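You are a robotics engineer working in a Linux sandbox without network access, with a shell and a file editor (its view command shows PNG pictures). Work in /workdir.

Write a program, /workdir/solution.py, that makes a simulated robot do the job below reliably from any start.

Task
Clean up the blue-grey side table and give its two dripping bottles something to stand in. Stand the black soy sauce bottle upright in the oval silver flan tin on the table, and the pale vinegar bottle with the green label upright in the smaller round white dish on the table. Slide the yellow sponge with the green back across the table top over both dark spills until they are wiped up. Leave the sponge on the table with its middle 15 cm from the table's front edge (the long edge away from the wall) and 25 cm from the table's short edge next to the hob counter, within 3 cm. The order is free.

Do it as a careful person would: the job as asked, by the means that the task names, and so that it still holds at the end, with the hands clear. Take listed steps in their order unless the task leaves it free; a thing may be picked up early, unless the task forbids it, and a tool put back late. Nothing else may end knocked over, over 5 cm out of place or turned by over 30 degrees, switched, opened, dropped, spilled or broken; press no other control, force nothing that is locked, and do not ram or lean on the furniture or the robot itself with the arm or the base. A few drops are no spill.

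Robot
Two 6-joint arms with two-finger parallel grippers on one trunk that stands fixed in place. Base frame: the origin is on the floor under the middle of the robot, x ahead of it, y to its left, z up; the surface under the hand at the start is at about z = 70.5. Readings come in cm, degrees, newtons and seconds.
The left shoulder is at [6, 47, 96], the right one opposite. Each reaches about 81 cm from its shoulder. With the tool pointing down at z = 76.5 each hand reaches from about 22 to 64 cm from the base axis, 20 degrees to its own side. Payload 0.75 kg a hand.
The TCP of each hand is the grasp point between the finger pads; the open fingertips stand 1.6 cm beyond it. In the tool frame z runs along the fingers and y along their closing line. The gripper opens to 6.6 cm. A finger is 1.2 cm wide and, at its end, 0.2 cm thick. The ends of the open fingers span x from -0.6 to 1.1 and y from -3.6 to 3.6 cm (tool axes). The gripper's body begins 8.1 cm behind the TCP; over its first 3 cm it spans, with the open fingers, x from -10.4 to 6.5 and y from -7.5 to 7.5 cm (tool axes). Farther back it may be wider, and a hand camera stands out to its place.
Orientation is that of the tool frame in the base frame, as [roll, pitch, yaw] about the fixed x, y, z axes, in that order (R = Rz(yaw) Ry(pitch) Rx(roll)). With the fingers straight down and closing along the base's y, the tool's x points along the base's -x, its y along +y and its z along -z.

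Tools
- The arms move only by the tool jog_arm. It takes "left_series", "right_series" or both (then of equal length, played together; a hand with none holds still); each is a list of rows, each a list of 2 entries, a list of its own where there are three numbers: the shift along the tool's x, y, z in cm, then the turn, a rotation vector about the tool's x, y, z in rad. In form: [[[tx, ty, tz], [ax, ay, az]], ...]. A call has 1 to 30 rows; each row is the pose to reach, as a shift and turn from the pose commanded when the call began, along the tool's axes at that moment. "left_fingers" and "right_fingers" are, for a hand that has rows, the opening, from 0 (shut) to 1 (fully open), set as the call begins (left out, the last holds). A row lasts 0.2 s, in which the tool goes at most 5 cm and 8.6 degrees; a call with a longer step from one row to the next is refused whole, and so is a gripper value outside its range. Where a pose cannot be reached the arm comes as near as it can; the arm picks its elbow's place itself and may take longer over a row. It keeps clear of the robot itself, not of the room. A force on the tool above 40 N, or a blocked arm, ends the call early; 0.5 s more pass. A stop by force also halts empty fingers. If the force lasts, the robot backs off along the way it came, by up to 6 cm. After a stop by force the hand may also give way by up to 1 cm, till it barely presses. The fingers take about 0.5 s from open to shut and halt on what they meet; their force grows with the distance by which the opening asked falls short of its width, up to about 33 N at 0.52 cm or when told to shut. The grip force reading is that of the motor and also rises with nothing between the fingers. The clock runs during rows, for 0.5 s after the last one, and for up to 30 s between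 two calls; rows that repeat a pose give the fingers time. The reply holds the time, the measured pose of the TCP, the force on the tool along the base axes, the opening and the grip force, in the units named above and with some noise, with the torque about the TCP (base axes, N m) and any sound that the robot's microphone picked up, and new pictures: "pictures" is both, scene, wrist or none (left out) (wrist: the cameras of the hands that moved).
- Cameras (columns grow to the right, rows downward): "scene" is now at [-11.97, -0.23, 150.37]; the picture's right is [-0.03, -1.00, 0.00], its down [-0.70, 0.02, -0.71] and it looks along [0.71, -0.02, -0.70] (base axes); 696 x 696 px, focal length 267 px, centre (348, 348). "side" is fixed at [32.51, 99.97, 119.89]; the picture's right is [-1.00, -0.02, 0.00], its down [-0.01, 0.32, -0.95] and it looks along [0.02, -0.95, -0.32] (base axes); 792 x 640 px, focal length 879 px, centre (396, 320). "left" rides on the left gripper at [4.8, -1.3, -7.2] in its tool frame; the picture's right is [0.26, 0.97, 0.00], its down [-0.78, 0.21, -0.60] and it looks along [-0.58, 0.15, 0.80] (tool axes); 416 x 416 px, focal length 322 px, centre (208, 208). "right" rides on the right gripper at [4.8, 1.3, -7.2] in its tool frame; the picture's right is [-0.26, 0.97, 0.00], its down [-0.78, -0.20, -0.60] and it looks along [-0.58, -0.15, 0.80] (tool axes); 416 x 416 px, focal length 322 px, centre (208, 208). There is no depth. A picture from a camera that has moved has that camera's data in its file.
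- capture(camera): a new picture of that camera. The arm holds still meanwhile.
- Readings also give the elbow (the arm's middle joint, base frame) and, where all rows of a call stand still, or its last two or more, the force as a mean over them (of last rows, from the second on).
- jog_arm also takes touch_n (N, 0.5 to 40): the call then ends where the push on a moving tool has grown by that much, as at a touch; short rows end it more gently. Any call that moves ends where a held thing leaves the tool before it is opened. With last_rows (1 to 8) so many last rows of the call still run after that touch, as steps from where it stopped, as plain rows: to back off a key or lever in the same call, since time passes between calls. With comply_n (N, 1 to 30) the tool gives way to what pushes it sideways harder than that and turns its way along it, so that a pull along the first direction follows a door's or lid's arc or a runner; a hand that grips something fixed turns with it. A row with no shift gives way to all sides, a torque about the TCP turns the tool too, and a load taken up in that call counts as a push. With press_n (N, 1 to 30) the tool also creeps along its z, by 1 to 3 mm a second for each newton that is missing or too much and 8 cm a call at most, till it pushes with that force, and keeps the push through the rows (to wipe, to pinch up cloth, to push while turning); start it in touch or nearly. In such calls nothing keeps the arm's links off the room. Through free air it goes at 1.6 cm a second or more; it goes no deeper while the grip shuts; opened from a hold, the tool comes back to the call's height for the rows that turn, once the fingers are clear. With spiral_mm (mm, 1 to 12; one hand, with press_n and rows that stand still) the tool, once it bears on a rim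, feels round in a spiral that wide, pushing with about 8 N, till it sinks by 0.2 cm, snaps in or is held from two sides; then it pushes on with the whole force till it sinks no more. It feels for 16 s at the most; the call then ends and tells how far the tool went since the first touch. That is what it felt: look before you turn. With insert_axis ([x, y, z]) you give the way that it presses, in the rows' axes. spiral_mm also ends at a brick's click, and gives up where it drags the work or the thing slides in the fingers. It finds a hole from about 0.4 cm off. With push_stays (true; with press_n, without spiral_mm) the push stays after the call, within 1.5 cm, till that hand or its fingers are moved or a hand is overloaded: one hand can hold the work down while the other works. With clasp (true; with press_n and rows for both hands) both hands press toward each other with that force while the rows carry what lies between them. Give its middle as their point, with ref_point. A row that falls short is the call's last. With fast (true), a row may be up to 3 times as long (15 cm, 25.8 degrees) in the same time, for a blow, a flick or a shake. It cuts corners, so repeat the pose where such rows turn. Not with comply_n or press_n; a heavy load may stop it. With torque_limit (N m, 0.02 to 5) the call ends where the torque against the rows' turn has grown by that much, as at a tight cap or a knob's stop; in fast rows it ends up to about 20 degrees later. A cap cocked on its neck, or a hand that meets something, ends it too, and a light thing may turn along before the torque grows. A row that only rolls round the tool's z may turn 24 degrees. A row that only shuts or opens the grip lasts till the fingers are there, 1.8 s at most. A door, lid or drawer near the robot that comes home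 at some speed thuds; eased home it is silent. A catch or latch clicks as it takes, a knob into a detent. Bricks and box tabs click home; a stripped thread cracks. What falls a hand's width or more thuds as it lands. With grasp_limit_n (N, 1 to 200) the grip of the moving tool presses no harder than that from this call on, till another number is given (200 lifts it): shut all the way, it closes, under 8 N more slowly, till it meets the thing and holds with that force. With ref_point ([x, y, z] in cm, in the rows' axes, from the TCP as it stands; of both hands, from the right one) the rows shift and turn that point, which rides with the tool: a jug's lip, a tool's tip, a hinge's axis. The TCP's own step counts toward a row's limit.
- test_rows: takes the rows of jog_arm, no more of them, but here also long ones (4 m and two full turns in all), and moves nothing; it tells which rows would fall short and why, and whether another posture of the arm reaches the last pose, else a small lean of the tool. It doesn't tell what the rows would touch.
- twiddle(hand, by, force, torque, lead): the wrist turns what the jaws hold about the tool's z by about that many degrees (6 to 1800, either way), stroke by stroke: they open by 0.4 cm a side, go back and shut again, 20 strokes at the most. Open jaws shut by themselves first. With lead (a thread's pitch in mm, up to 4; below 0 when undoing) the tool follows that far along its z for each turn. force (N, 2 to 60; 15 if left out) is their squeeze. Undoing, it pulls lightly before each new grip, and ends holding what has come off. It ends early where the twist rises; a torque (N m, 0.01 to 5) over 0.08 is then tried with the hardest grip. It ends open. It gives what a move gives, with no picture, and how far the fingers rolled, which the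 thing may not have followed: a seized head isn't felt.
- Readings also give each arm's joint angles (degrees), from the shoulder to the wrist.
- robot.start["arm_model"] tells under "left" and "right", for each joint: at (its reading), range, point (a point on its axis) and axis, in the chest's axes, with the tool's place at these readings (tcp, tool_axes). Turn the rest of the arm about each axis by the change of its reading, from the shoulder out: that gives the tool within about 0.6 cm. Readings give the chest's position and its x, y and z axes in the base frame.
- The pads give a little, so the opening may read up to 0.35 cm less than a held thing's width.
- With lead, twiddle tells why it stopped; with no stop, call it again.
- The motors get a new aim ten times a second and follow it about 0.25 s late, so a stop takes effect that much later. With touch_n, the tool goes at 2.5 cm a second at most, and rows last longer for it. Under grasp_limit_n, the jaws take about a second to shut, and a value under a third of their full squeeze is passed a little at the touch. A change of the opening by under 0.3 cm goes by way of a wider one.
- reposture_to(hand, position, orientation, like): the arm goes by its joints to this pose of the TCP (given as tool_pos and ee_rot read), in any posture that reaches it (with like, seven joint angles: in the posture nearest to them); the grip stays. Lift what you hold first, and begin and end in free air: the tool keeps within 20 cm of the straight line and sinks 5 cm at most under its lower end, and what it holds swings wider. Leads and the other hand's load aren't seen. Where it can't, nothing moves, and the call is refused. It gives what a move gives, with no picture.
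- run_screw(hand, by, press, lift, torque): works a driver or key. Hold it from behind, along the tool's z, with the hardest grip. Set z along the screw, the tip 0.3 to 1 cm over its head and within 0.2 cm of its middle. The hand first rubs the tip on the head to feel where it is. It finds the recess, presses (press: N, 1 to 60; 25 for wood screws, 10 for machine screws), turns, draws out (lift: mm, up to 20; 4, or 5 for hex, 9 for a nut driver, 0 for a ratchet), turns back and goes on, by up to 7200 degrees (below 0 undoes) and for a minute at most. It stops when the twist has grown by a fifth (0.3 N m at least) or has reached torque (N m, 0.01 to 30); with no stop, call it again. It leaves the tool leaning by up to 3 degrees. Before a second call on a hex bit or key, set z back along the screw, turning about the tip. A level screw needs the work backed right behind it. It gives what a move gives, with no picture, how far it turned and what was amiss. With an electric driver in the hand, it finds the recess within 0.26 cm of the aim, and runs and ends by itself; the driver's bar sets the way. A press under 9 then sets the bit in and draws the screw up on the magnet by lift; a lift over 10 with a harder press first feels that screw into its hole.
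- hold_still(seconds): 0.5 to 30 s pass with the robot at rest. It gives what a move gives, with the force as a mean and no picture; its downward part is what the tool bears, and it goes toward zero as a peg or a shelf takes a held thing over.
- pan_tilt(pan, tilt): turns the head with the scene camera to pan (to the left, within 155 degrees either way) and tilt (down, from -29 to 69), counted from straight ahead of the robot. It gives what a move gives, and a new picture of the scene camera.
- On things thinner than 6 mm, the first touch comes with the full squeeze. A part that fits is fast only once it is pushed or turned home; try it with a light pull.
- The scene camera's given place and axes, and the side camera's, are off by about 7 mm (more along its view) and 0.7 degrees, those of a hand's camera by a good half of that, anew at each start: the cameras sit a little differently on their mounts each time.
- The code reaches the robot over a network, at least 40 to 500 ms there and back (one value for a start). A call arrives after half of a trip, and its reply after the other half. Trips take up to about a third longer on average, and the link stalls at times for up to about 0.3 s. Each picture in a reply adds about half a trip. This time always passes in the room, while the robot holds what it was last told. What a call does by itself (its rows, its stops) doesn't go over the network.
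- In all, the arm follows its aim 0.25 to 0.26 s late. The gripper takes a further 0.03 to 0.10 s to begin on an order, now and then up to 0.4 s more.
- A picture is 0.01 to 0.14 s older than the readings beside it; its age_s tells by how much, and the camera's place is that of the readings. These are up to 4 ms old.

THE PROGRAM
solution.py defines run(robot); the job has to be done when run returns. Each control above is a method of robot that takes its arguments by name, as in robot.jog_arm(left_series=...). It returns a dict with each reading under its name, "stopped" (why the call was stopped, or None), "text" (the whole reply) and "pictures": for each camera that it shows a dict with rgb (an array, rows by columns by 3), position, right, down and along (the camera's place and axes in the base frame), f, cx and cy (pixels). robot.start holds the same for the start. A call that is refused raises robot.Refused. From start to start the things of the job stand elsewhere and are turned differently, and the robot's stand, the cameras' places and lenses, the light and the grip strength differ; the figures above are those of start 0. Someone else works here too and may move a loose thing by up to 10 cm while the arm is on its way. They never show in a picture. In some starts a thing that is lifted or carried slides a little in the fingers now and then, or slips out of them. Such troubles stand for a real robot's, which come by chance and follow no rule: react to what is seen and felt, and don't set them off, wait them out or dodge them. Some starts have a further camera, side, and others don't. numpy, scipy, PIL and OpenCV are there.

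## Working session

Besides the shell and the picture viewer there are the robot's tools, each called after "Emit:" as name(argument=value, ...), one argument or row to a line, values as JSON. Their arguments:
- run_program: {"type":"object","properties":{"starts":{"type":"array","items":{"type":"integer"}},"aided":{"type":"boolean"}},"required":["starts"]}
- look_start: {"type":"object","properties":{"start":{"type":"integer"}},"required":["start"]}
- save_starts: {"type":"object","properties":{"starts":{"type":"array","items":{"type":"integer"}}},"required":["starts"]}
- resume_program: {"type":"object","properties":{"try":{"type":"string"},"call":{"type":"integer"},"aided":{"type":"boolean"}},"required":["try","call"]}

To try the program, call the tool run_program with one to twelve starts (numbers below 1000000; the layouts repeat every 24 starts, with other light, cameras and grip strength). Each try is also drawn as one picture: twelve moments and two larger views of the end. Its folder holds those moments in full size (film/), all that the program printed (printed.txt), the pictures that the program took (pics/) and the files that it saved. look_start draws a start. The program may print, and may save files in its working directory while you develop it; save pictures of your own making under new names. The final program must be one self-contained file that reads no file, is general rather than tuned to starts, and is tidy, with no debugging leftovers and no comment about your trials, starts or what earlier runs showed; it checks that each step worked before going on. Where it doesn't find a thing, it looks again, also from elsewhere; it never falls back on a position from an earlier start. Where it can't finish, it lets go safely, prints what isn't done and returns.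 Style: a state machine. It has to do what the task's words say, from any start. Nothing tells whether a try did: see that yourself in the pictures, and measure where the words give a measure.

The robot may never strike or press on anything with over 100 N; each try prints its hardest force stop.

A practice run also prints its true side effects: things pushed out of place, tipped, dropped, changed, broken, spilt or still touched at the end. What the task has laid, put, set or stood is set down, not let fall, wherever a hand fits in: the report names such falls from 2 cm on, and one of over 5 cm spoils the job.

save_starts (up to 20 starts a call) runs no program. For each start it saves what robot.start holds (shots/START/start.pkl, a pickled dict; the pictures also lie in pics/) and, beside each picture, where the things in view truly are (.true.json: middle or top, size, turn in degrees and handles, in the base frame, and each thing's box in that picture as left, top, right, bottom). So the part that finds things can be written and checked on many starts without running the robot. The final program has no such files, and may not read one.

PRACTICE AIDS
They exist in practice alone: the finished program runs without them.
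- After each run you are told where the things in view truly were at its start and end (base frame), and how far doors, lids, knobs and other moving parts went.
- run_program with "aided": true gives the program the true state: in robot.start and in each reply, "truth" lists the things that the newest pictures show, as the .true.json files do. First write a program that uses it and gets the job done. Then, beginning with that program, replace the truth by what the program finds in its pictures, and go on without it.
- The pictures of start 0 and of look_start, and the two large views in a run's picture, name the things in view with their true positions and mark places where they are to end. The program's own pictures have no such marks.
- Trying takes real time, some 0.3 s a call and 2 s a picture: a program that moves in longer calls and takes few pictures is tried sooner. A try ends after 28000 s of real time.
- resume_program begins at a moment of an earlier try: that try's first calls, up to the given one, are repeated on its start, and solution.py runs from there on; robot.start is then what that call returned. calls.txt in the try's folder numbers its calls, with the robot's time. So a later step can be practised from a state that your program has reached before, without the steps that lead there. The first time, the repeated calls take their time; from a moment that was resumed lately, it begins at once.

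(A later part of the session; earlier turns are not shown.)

```bash
cd /workdir; mkdir -p dev v; cat > dev/mont.py <<'E'
import pickle,numpy as np,cv2,sys
def load(i): return pickle.load(open(f'/workdir/shots/{i}/start.pkl','rb'))
def mont(ims,cols,path,scale=1):
    h=max(i.shape[0] for i in ims);w=max(i.shape[1] for i in ims)
    rows=(len(ims)+cols-1)//cols
    M=np.zeros((rows*h,cols*w,3),np.uint8)
    for k,im in enumerate(ims):
        if im.ndim==2: im=np.dstack([im]*3)
        M[k//cols*h:k//cols*h+im.shape[0],k%cols*w:k%cols*w+im.shape[1]]=im
    if scale!=1: M=cv2.resize(M,None,fx=scale,fy=scale,interpolation=cv2.INTER_AREA if scale<1 else cv2.INTER_CUBIC)
    cv2.imwrite(path,M[...,::-1])
def proj(c,P):
    P=np.atleast_2d(P)-c['position'];z=P@c['along']
    return np.stack([c['cx']+c['f']*(P@c['right'])/z,c['cy']+c['f']*(P@c['down'])/z],-1)
if __name__=='__main__':
    S=[load(i) for i in range(20)]
    ims=[]
    for s in S:
        c=s['pictures']['scene'];u,v=proj(c,[50,-3,70.5])[0].astype(int)
        ims.append(c['rgb'][v-150:v+120,max(0,u-250):u+250])
    mont(ims[:12],3,'v/a.png');mont(ims[12:],3,'v/b.png')
    mont([s['pictures']['left']['rgb'] for s in S],5,'v/c.png',.9)
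    mont([s['pictures']['right']['rgb'] for s in S],5,'v/d.png',.9)
E
python3 dev/mont.py
```

```text
(no output)
```

View /workdir/v/a.png

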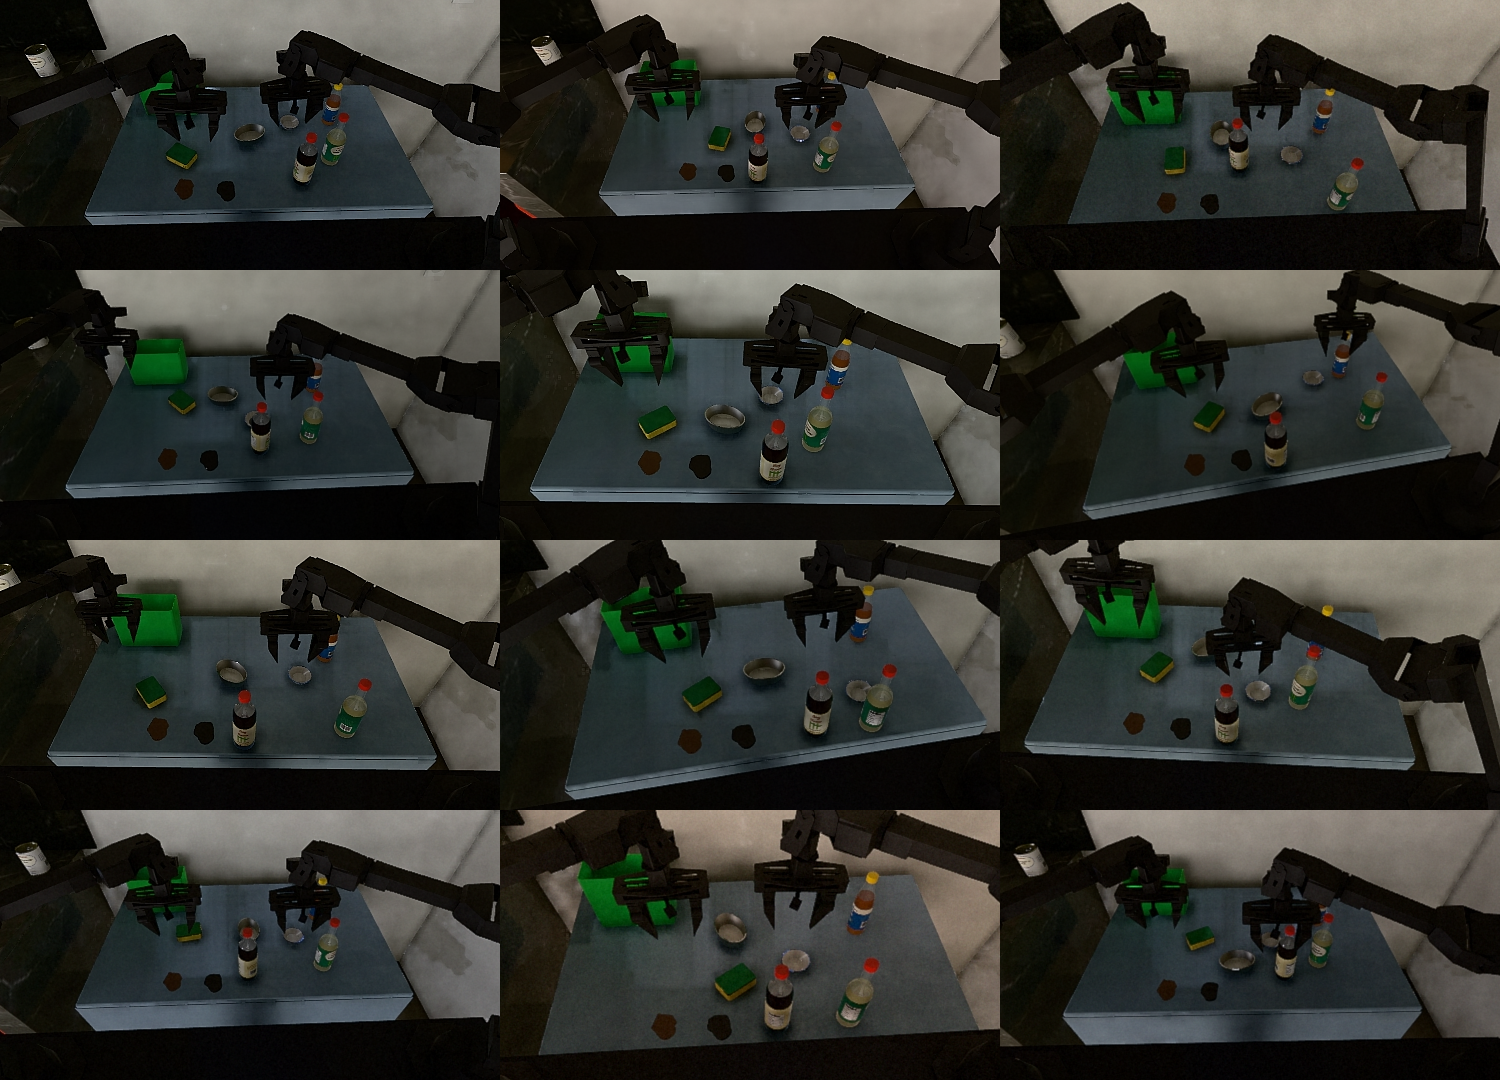

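View /workdir/v/b.png

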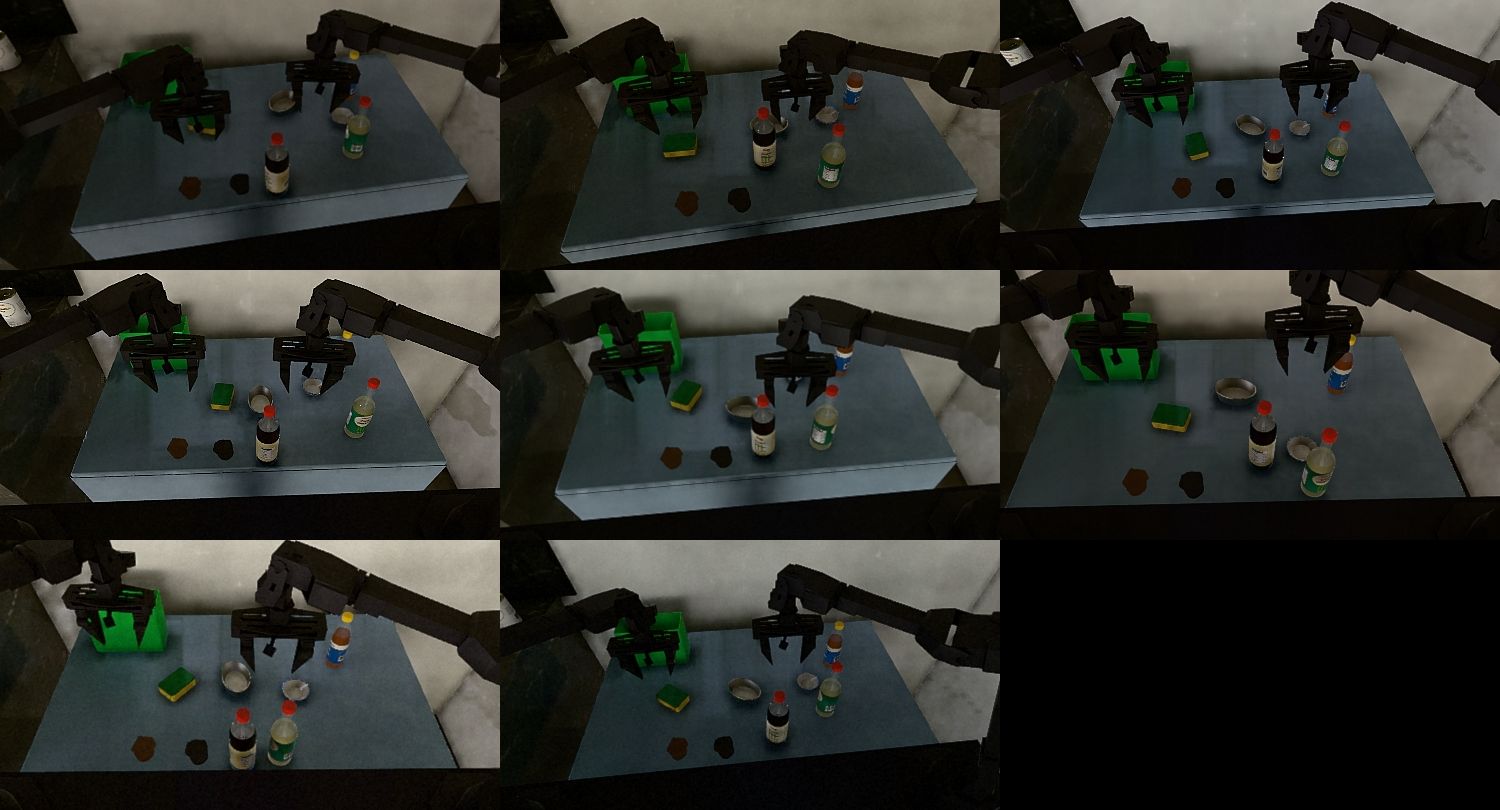

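View /workdir/v/c.png

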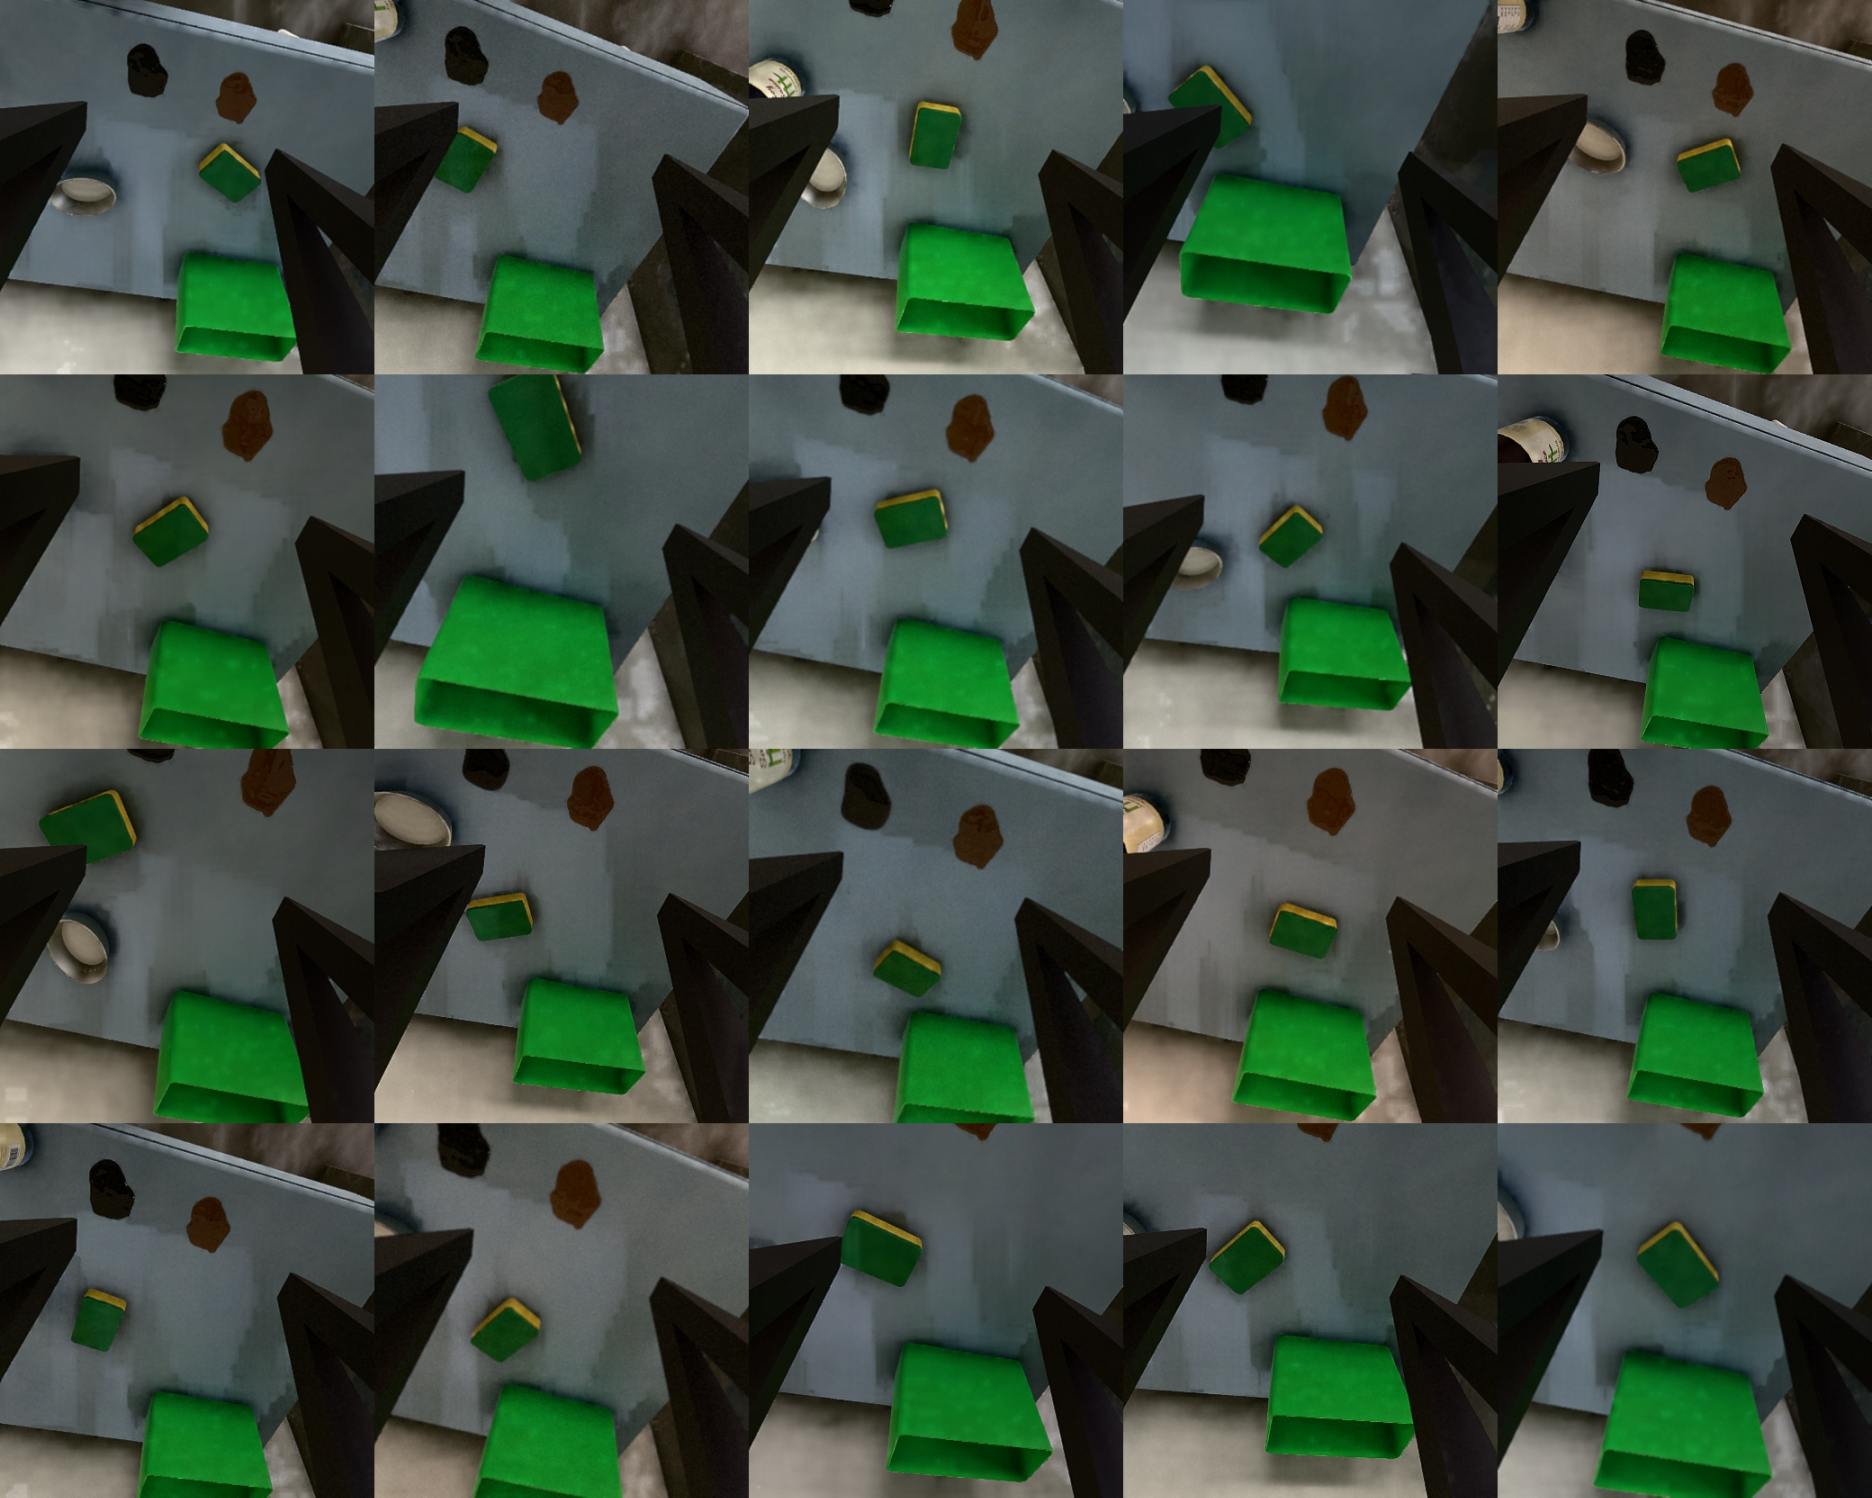

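View /workdir/v/d.png

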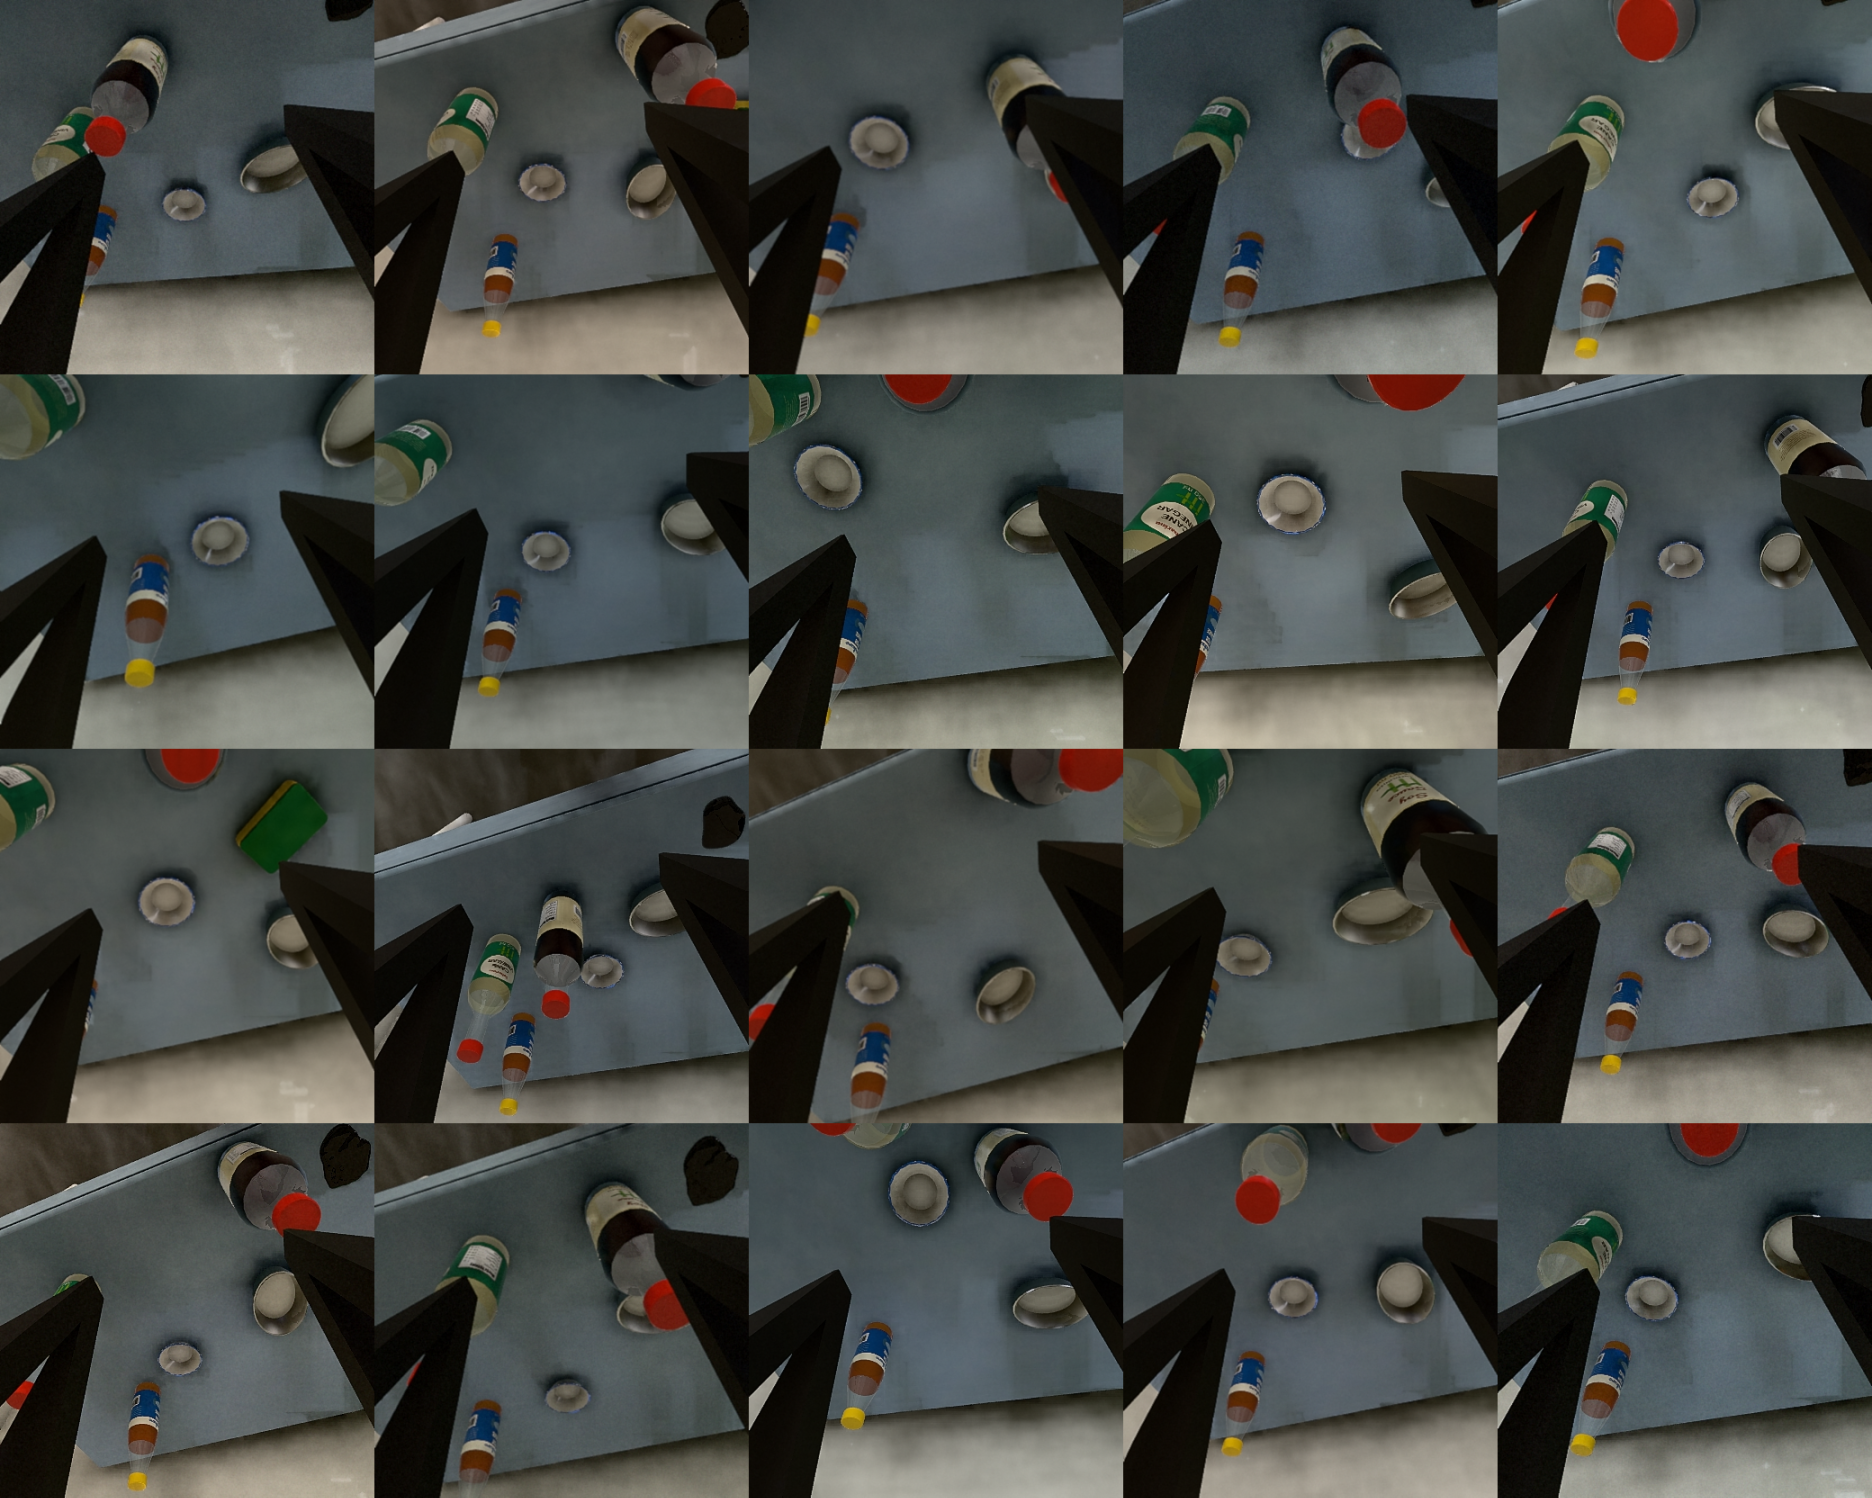

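```bash
cd /workdir; cat > dev/t1.py <<'E'
from mont import *
import json
S=[load(i) for i in range(20)]
def truth(i):
    T={}
    for c in ['scene','left','right','side']:
        for o in json.load(open(f'/workdir/shots/{i}/pics/000_{c}.true.json'))['things']: T[o['name']]=o
    return T
def ortho(c,z,x0,x1,y0,y1,r):
    xs=np.arange(x1,x0,-1/r);ys=np.arange(y1,y0,-1/r)
    X,Y=np.meshgrid(xs,ys,indexing='ij')
    uv=proj(c,np.stack([X.ravel(),Y.ravel(),np.full(X.size,z)],-1)).reshape(*X.shape,2).astype(np.float32)
    return cv2.remap(c['rgb'],uv[...,0]-.5,uv[...,1]-.5,cv2.INTER_CUBIC)
if __name__=='__main__':
    ims=[]
    for i in [0,1,2,5,8,17]:
        T=truth(i);t=T['side table top']['top']
        o=ortho(S[i]['pictures']['scene'],70.5,t[0]-40,t[0]+40,t[1]-65,t[1]+65,6)
        o=np.clip(o*1.8,0,255).astype(np.uint8)
        cv2.rectangle(o,(60,54),(720,426),(255,0,0),1)
        ims.append(o)
    mont(ims,2,'/workdir/v/a.png')
    ims=[]
    for i in [0,2,4,6,8,17]:
        T=truth(i);c=S[i]['pictures']['side']
        for n in ['soy sauce bottle','flan mould','dipping dish']:
            u,v=proj(c,T[n]['centre'])[0].astype(int);r=100 if 'soy' in n else 50
            ims.append(cv2.resize(np.clip(c['rgb'][max(0,v-r):v+r,max(0,u-r):u+r]*1.5,0,255).astype(np.uint8),(300,300),interpolation=cv2.INTER_CUBIC))
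    mont(ims,6,'/workdir/v/b.png')
E
cd dev; python3 t1.py
```

```text
(no output)
```

View /workdir/v/a.png

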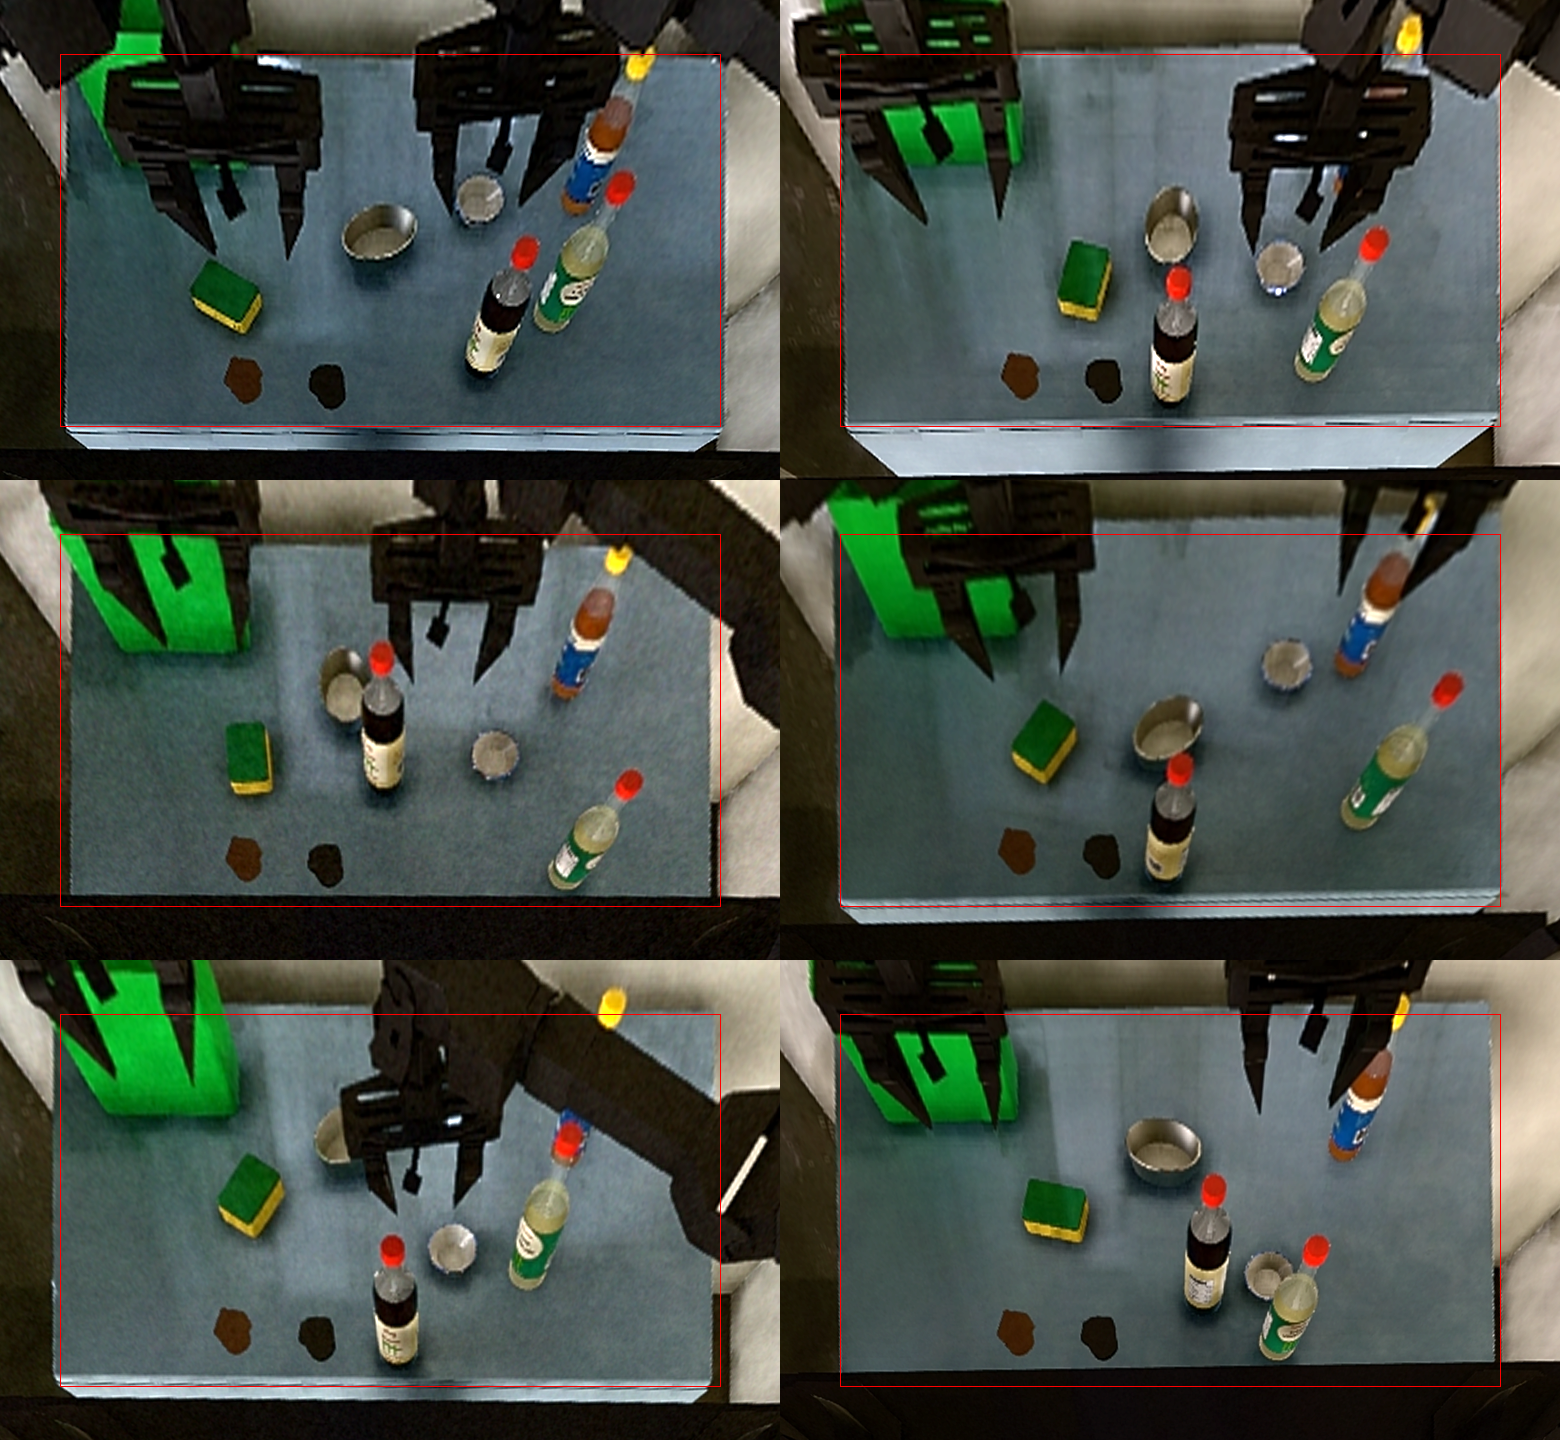

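View /workdir/v/b.png

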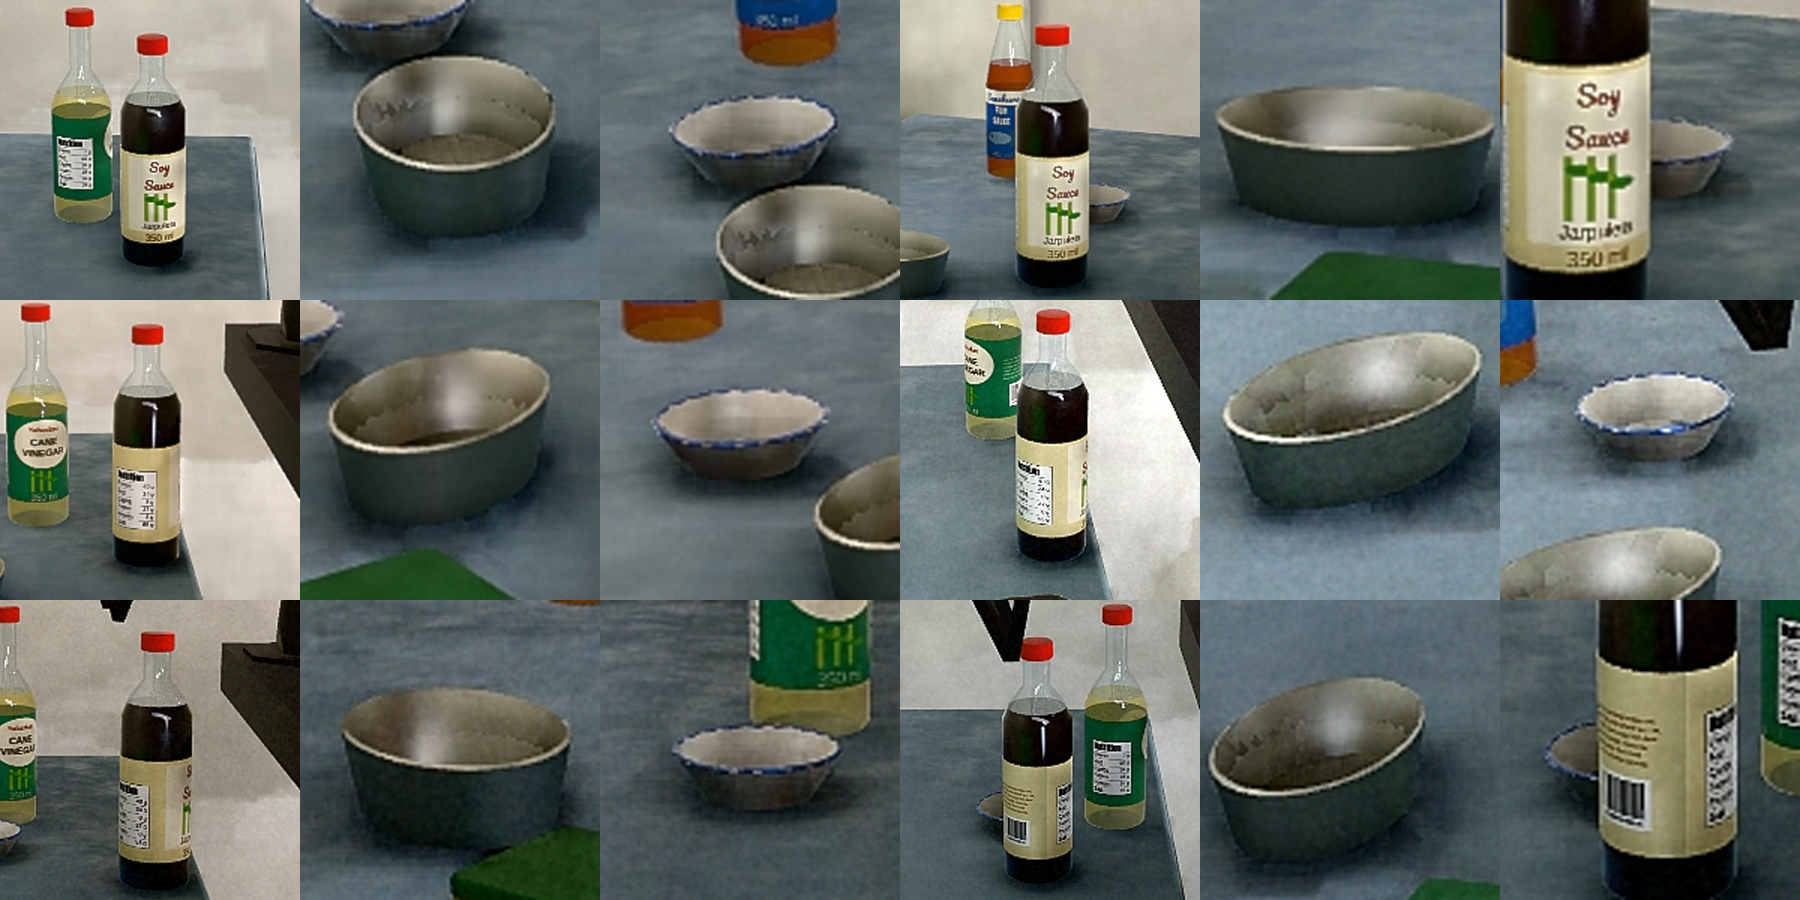

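```bash
cd /workdir; cat > dev/exp_base.py <<'E'
import pickle, numpy as np
from scipy.spatial.transform import Rotation as Rot
np.set_printoptions(precision=2,suppress=True,linewidth=160)
SH={'left':np.array([6,47.,96]),'right':np.array([6,-47.,96])}
def tool_R(az,pitch,roll=0):
    a,p=np.radians(az),np.radians(pitch)
    z=np.array([np.cos(a)*np.cos(p),np.sin(a)*np.cos(p),-np.sin(p)]);y=np.array([-np.sin(a),np.cos(a),0])
    return np.stack([np.cross(y,z),y,z],1)@Rot.from_euler('z',roll,degrees=True).as_matrix()
class B:
    def __init__(s,robot):
        s.r=robot;s.last=robot.start;s.log=[('start',{},robot.start)];s.T={};s.upd(robot.start)
    def upd(s,r):
        t=r.get('truth') or []
        if isinstance(t,dict): t=t.get('things',[])
        for o in t: s.T[o['name']]=o
    def call(s,name,**k):
        try: r=getattr(s.r,name)(**k)
        except s.r.Refused as e:
            print('REFUSED',name,e);return None
        s.log.append((name,k,r));s.upd(r)
        if 'left_tool_pos' in r or 'right_tool_pos' in r: s.last={**s.last,**r}
        if r.get('stopped'): print('STOPPED',r['stopped'])
        return r
    def pose(s,h): return np.array(s.last[h+'_tool_pos']),Rot.from_euler('xyz',s.last[h+'_ee_rot'],degrees=True).as_matrix()
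    def rows(s,h,p,R,step=3,hold=1):
        p0,R0=s.pose(h);d=R0.T@(np.array(p)-p0);w=Rot.from_matrix(R0.T@R).as_rotvec() if R is not None else np.zeros(3)
        n=int(min(30-hold,max(1,np.ceil(max(np.linalg.norm(d)/step,np.degrees(np.linalg.norm(w))/7)))))
        return [[(d*t).tolist(),(w*t).tolist()] for t in list(np.arange(1,n+1)/n)+[1]*hold]
    def move(s,h,p,R=None,step=3,hold=1,f=None,tag='',**k):
        k[h+'_series']=s.rows(h,p,R,step,hold)
        if f is not None:k[h+'_fingers']=f
        r=s.call('jog_arm',**k);p1,R1=s.pose(h)
        print(len(s.log)-1,tag,h,'t',s.last['time_s'],'at',p1,'err',p1-p,np.degrees(Rot.from_matrix(R1@R.T).as_rotvec()) if R is not None else '','F',s.last[h+'_force'],'w',s.last[h+'_width'],s.last[h+'_grip_force'])
        return r
    def save(s): pickle.dump(s.log,open('log.pkl','wb'))
E
cat dev/exp_base.py > solution.py; cat >> solution.py <<'E'
def run(robot):
    b=B(robot)
    try: go(b)
    finally: b.save()
def az(h,p): return np.degrees(np.arctan2(p[1]-SH[h][1],p[0]-SH[h][0]))
def go(b):
    r=b.move('left',[30,38,108],tool_R(-20,90));print(r['text'],list(r))
    b.move('right',[30,-38,108],tool_R(20,90))
    r=b.call('capture',camera='scene');print(r['text'],list(r))
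    for bn,cn in (('soy sauce bottle','flan mould'),('cane vinegar bottle','dipping dish')):
        h='right';c=np.array(b.T[bn]['centre']);g=np.array([c[0],c[1],90.6]);R=tool_R(az(h,g),40)
        pre=g-R[:,2]*7
        print(b.call('test_rows',right_series=b.rows(h,pre+[0,0,8],R))['text'])
        b.move(h,pre+[0,0,8],R)
        b.move(h,pre,R);b.move(h,pre,R);b.move(h,pre,R,pictures='both')
        b.move(h,g,R,step=1);b.move(h,g,R,pictures='wrist');b.call('capture',camera='side')
        r=b.move(h,b.pose(h)[0],None,f=0,hold=4,pictures='wrist',tag='close');b.call('capture',camera='side');print(b.T[bn])
        b.move(h,g+[0,0,3],R,step=.7,tag='lift',pictures='both');print(b.T[bn])
        b.move(h,g+[0,0,6],R,step=.7,tag='lift');b.call('capture',camera='side');print(b.T[bn])
        t=np.array(b.T[cn]['centre']);t[2]=96.6;R=tool_R(az(h,t),40)
        eye=t+[-8,25,4];
        b.move('left',eye,tool_R(-70,75))
        b.move(h,t,R,step=1.5,pictures='both');print(b.T[bn])
        for i in range(3):
            e=np.array(b.T[cn]['centre'])-b.T[bn]['centre'];e[2]=75.5-b.T[bn]['foot_top_z'][0]
            b.move(h,b.pose(h)[0]+e,R,step=.5,pictures='scene');print(b.T[bn])
        b.call('capture',camera='side');b.call('capture',camera='left')
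        for i in range(7):
            b.move(h,b.pose(h)[0]+[0,0,-1],None,step=.4,tag='down');b.call('capture',camera='left');print(b.T[bn],b.T[cn]['centre'])
        b.call('capture',camera='side')
        r=b.move(h,b.pose(h)[0],None,f=1,hold=4,pictures='both',tag='open');print(b.T[bn],r['text'])
        b.move(h,b.pose(h)[0]-R[:,2]*7,None,step=1);b.move(h,b.pose(h)[0]+[-5,-5,8],None)
        b.call('capture',camera='side');b.call('capture',camera='left');print(b.T[bn],b.T[cn])
E
```

```text
(no output)
```

Emit:
run_program(
  starts=[0],
  aided=true,
)

```text
start 0: the program ran to its end; ended at 124 s after 83 calls; force stops 0; side effects: sponge was laid on the spill, not wiped over it; picture: runs/002_start0/film.png
truly, at the start (base frame, cm): soy sauce bottle middle [38.0, -19.4, 81.5], turned -164.0 degrees; flan mould middle [56.5, -2.3, 72.3], turned 110.0 degrees; cane vinegar bottle middle [45.9, -30.9, 81.5], turned -67.0 degrees; dipping dish middle [63.0, -18.5, 71.7], turned 88.0 degrees; sponge middle [47.5, 22.4, 72.1]; side table top top [58.0, -5.0, 70.5], turned -180.0 degrees
truly, at the end (base frame, cm): soy sauce bottle middle [57.4, -2.9, 81.9], turned -169.0 degrees; flan mould middle [56.9, -2.1, 72.3], turned 112.0 degrees; cane vinegar bottle middle [63.2, -18.3, 82.5], turned -64.0 degrees; dipping dish middle [63.6, -18.7, 71.7], turned 88.0 degrees; sponge middle [47.5, 22.4, 72.1]; side table top top [58.0, -5.0, 70.5], turned -180.0 degrees; fish sauce bottle middle [65.0, -35.0, 80.0], turned -180.0 degrees; utensil caddy middle [75.0, 30.0, 79.0], turned -180.0 degrees
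.6
{'name': 'cane vinegar bottle', 'centre': [63.0, -18.5, 82.9], 'size': [6.2, 6.2, 22.0], 'yaw': -64.0, 'tilt': 5, 'foot_top_z': [71.6, 94.2]} [63.3, -18.7, 71.7]
72 down right t 110.2 at [ 63.25 -18.85  91.85] err [0.11 0.11 0.62]  F [1.2, 2.0, 5.7] w 2.41 32.5
{'name': 'cane vinegar bottle', 'centre': [63.0, -18.4, 82.5], 'size': [6.2, 6.2, 22.0], 'yaw': -64.0, 'tilt': 4, 'foot_top_z': [71.2, 93.8]} [63.6, -18.7, 71.7]
74 down right t 112.5 at [ 63.48 -18.76  91.86] err [0.23 0.09 1.01]  F [-0.7, 0.9, 9.0] w 2.41 32.9
{'name': 'cane vinegar bottle', 'centre': [63.1, -18.4, 82.5], 'size': [6.2, 6.2, 22.0], 'yaw': -64.0, 'tilt': 4, 'foot_top_z': [71.2, 93.8]} [63.6, -18.7, 71.7]
76 down right t 114.7 at [ 63.7  -18.68  91.84] err [0.22 0.08 0.98]  F [3.1, 0.1, 12.7] w 2.41 32.9
{'name': 'cane vinegar bottle', 'centre': [63.2, -18.3, 82.5], 'size': [6.2, 6.2, 22.0], 'yaw': -64.0, 'tilt': 4, 'foot_top_z': [71.3, 93.7]} [63.6, -18.7, 71.7]
79 open right t 117.9 at [ 63.39 -18.97  89.94] err [-0.31 -0.29 -1.9 ]  F [-5.2, -4.0, 2.7] w 6.6 0.2
{'name': 'cane vinegar bottle', 'centre': [63.2, -18.3, 82.5], 'size': [6.2, 6.2, 22.0], 'yaw': -64.0, 'tilt': 4, 'foot_top_z': [71.3, 93.8]} time_s: 117.9
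left_tool_pos: [53.35, 10.32, 100.83]
left_ee_rot: [179.5, 14.8, 109.7]
left_force: [-2.4, 2.4, 0.7]
left_mean force: [-2.66, 2.04, 0.94]
left_torque: [-0.15, -0.17, 0.0]
left_width: 6.6
left_grip_force: 0.1
left_joint angles: [35.1, 54.4, 0.0, 13.1, 8.2, 100.0, -32.9]
left_elbow: [28.81, 31.0, 108.59]
right_tool_pos: [63.39, -18.97, 89.94]
right_ee_rot: [-179.8, 50.9, -153.6]
right_force: [-5.2, -4.0, 2.7]
right_mean force: [-3.13, -2.33, 4.34]
right_torque: [0.2, -0.29, -0.05]
right_width: 6.6
right_grip_force: 0.2
right_joint angles: [26.0, 35.2, 0.0, 83.8, 0.5, 10.1, -0.8]
right_elbow: [25.91, -37.31, 117.1]
right joints allow a turn about the tool's z of: [180.0, -170.0]
chest position: [-0.01, 0.01, 96.01]
chest axes: [[1.0, 0.0, 0.0], [0.0, 1.0, 0.0], [0.0, 0.0, 1.0]]
head pan, tilt: [-1.5, 44.7]
80  right t 120.9 at [ 58.64 -21.36  92.66] err [ 0.05  0.01 -1.78]  F [13.8, 6.5, -5.4] w 6.6 0.0
81  right t 122.8 at [ 53.54 -26.16 100.89] err [-0.1   0.2   0.23]  F [12.6, 7.7, -1.7] w 6.6 0.1
{'name': 'cane vinegar bottle', 'centre': [63.2, -18.3, 82.5], 'size': [6.2, 6.2, 22.0], 'yaw': -64.0, 'tilt': 4, 'foot_top_z': [71.3, 93.8]} {'name': 'dipping dish', 'centre': [63.6, -18.7, 71.7], 'size': [8.0, 7.6, 2.4], 'yaw': 88.0, 'tilt': 0, 'foot_top_z': [70.5, 72.9]}
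```

```bash
cd /workdir; ls -t . tries* | head -20
```

```text
.:
runs
solution.py
dev
v
shots
pics
start0ls: cannot access 'tries*': No such file or directory
```

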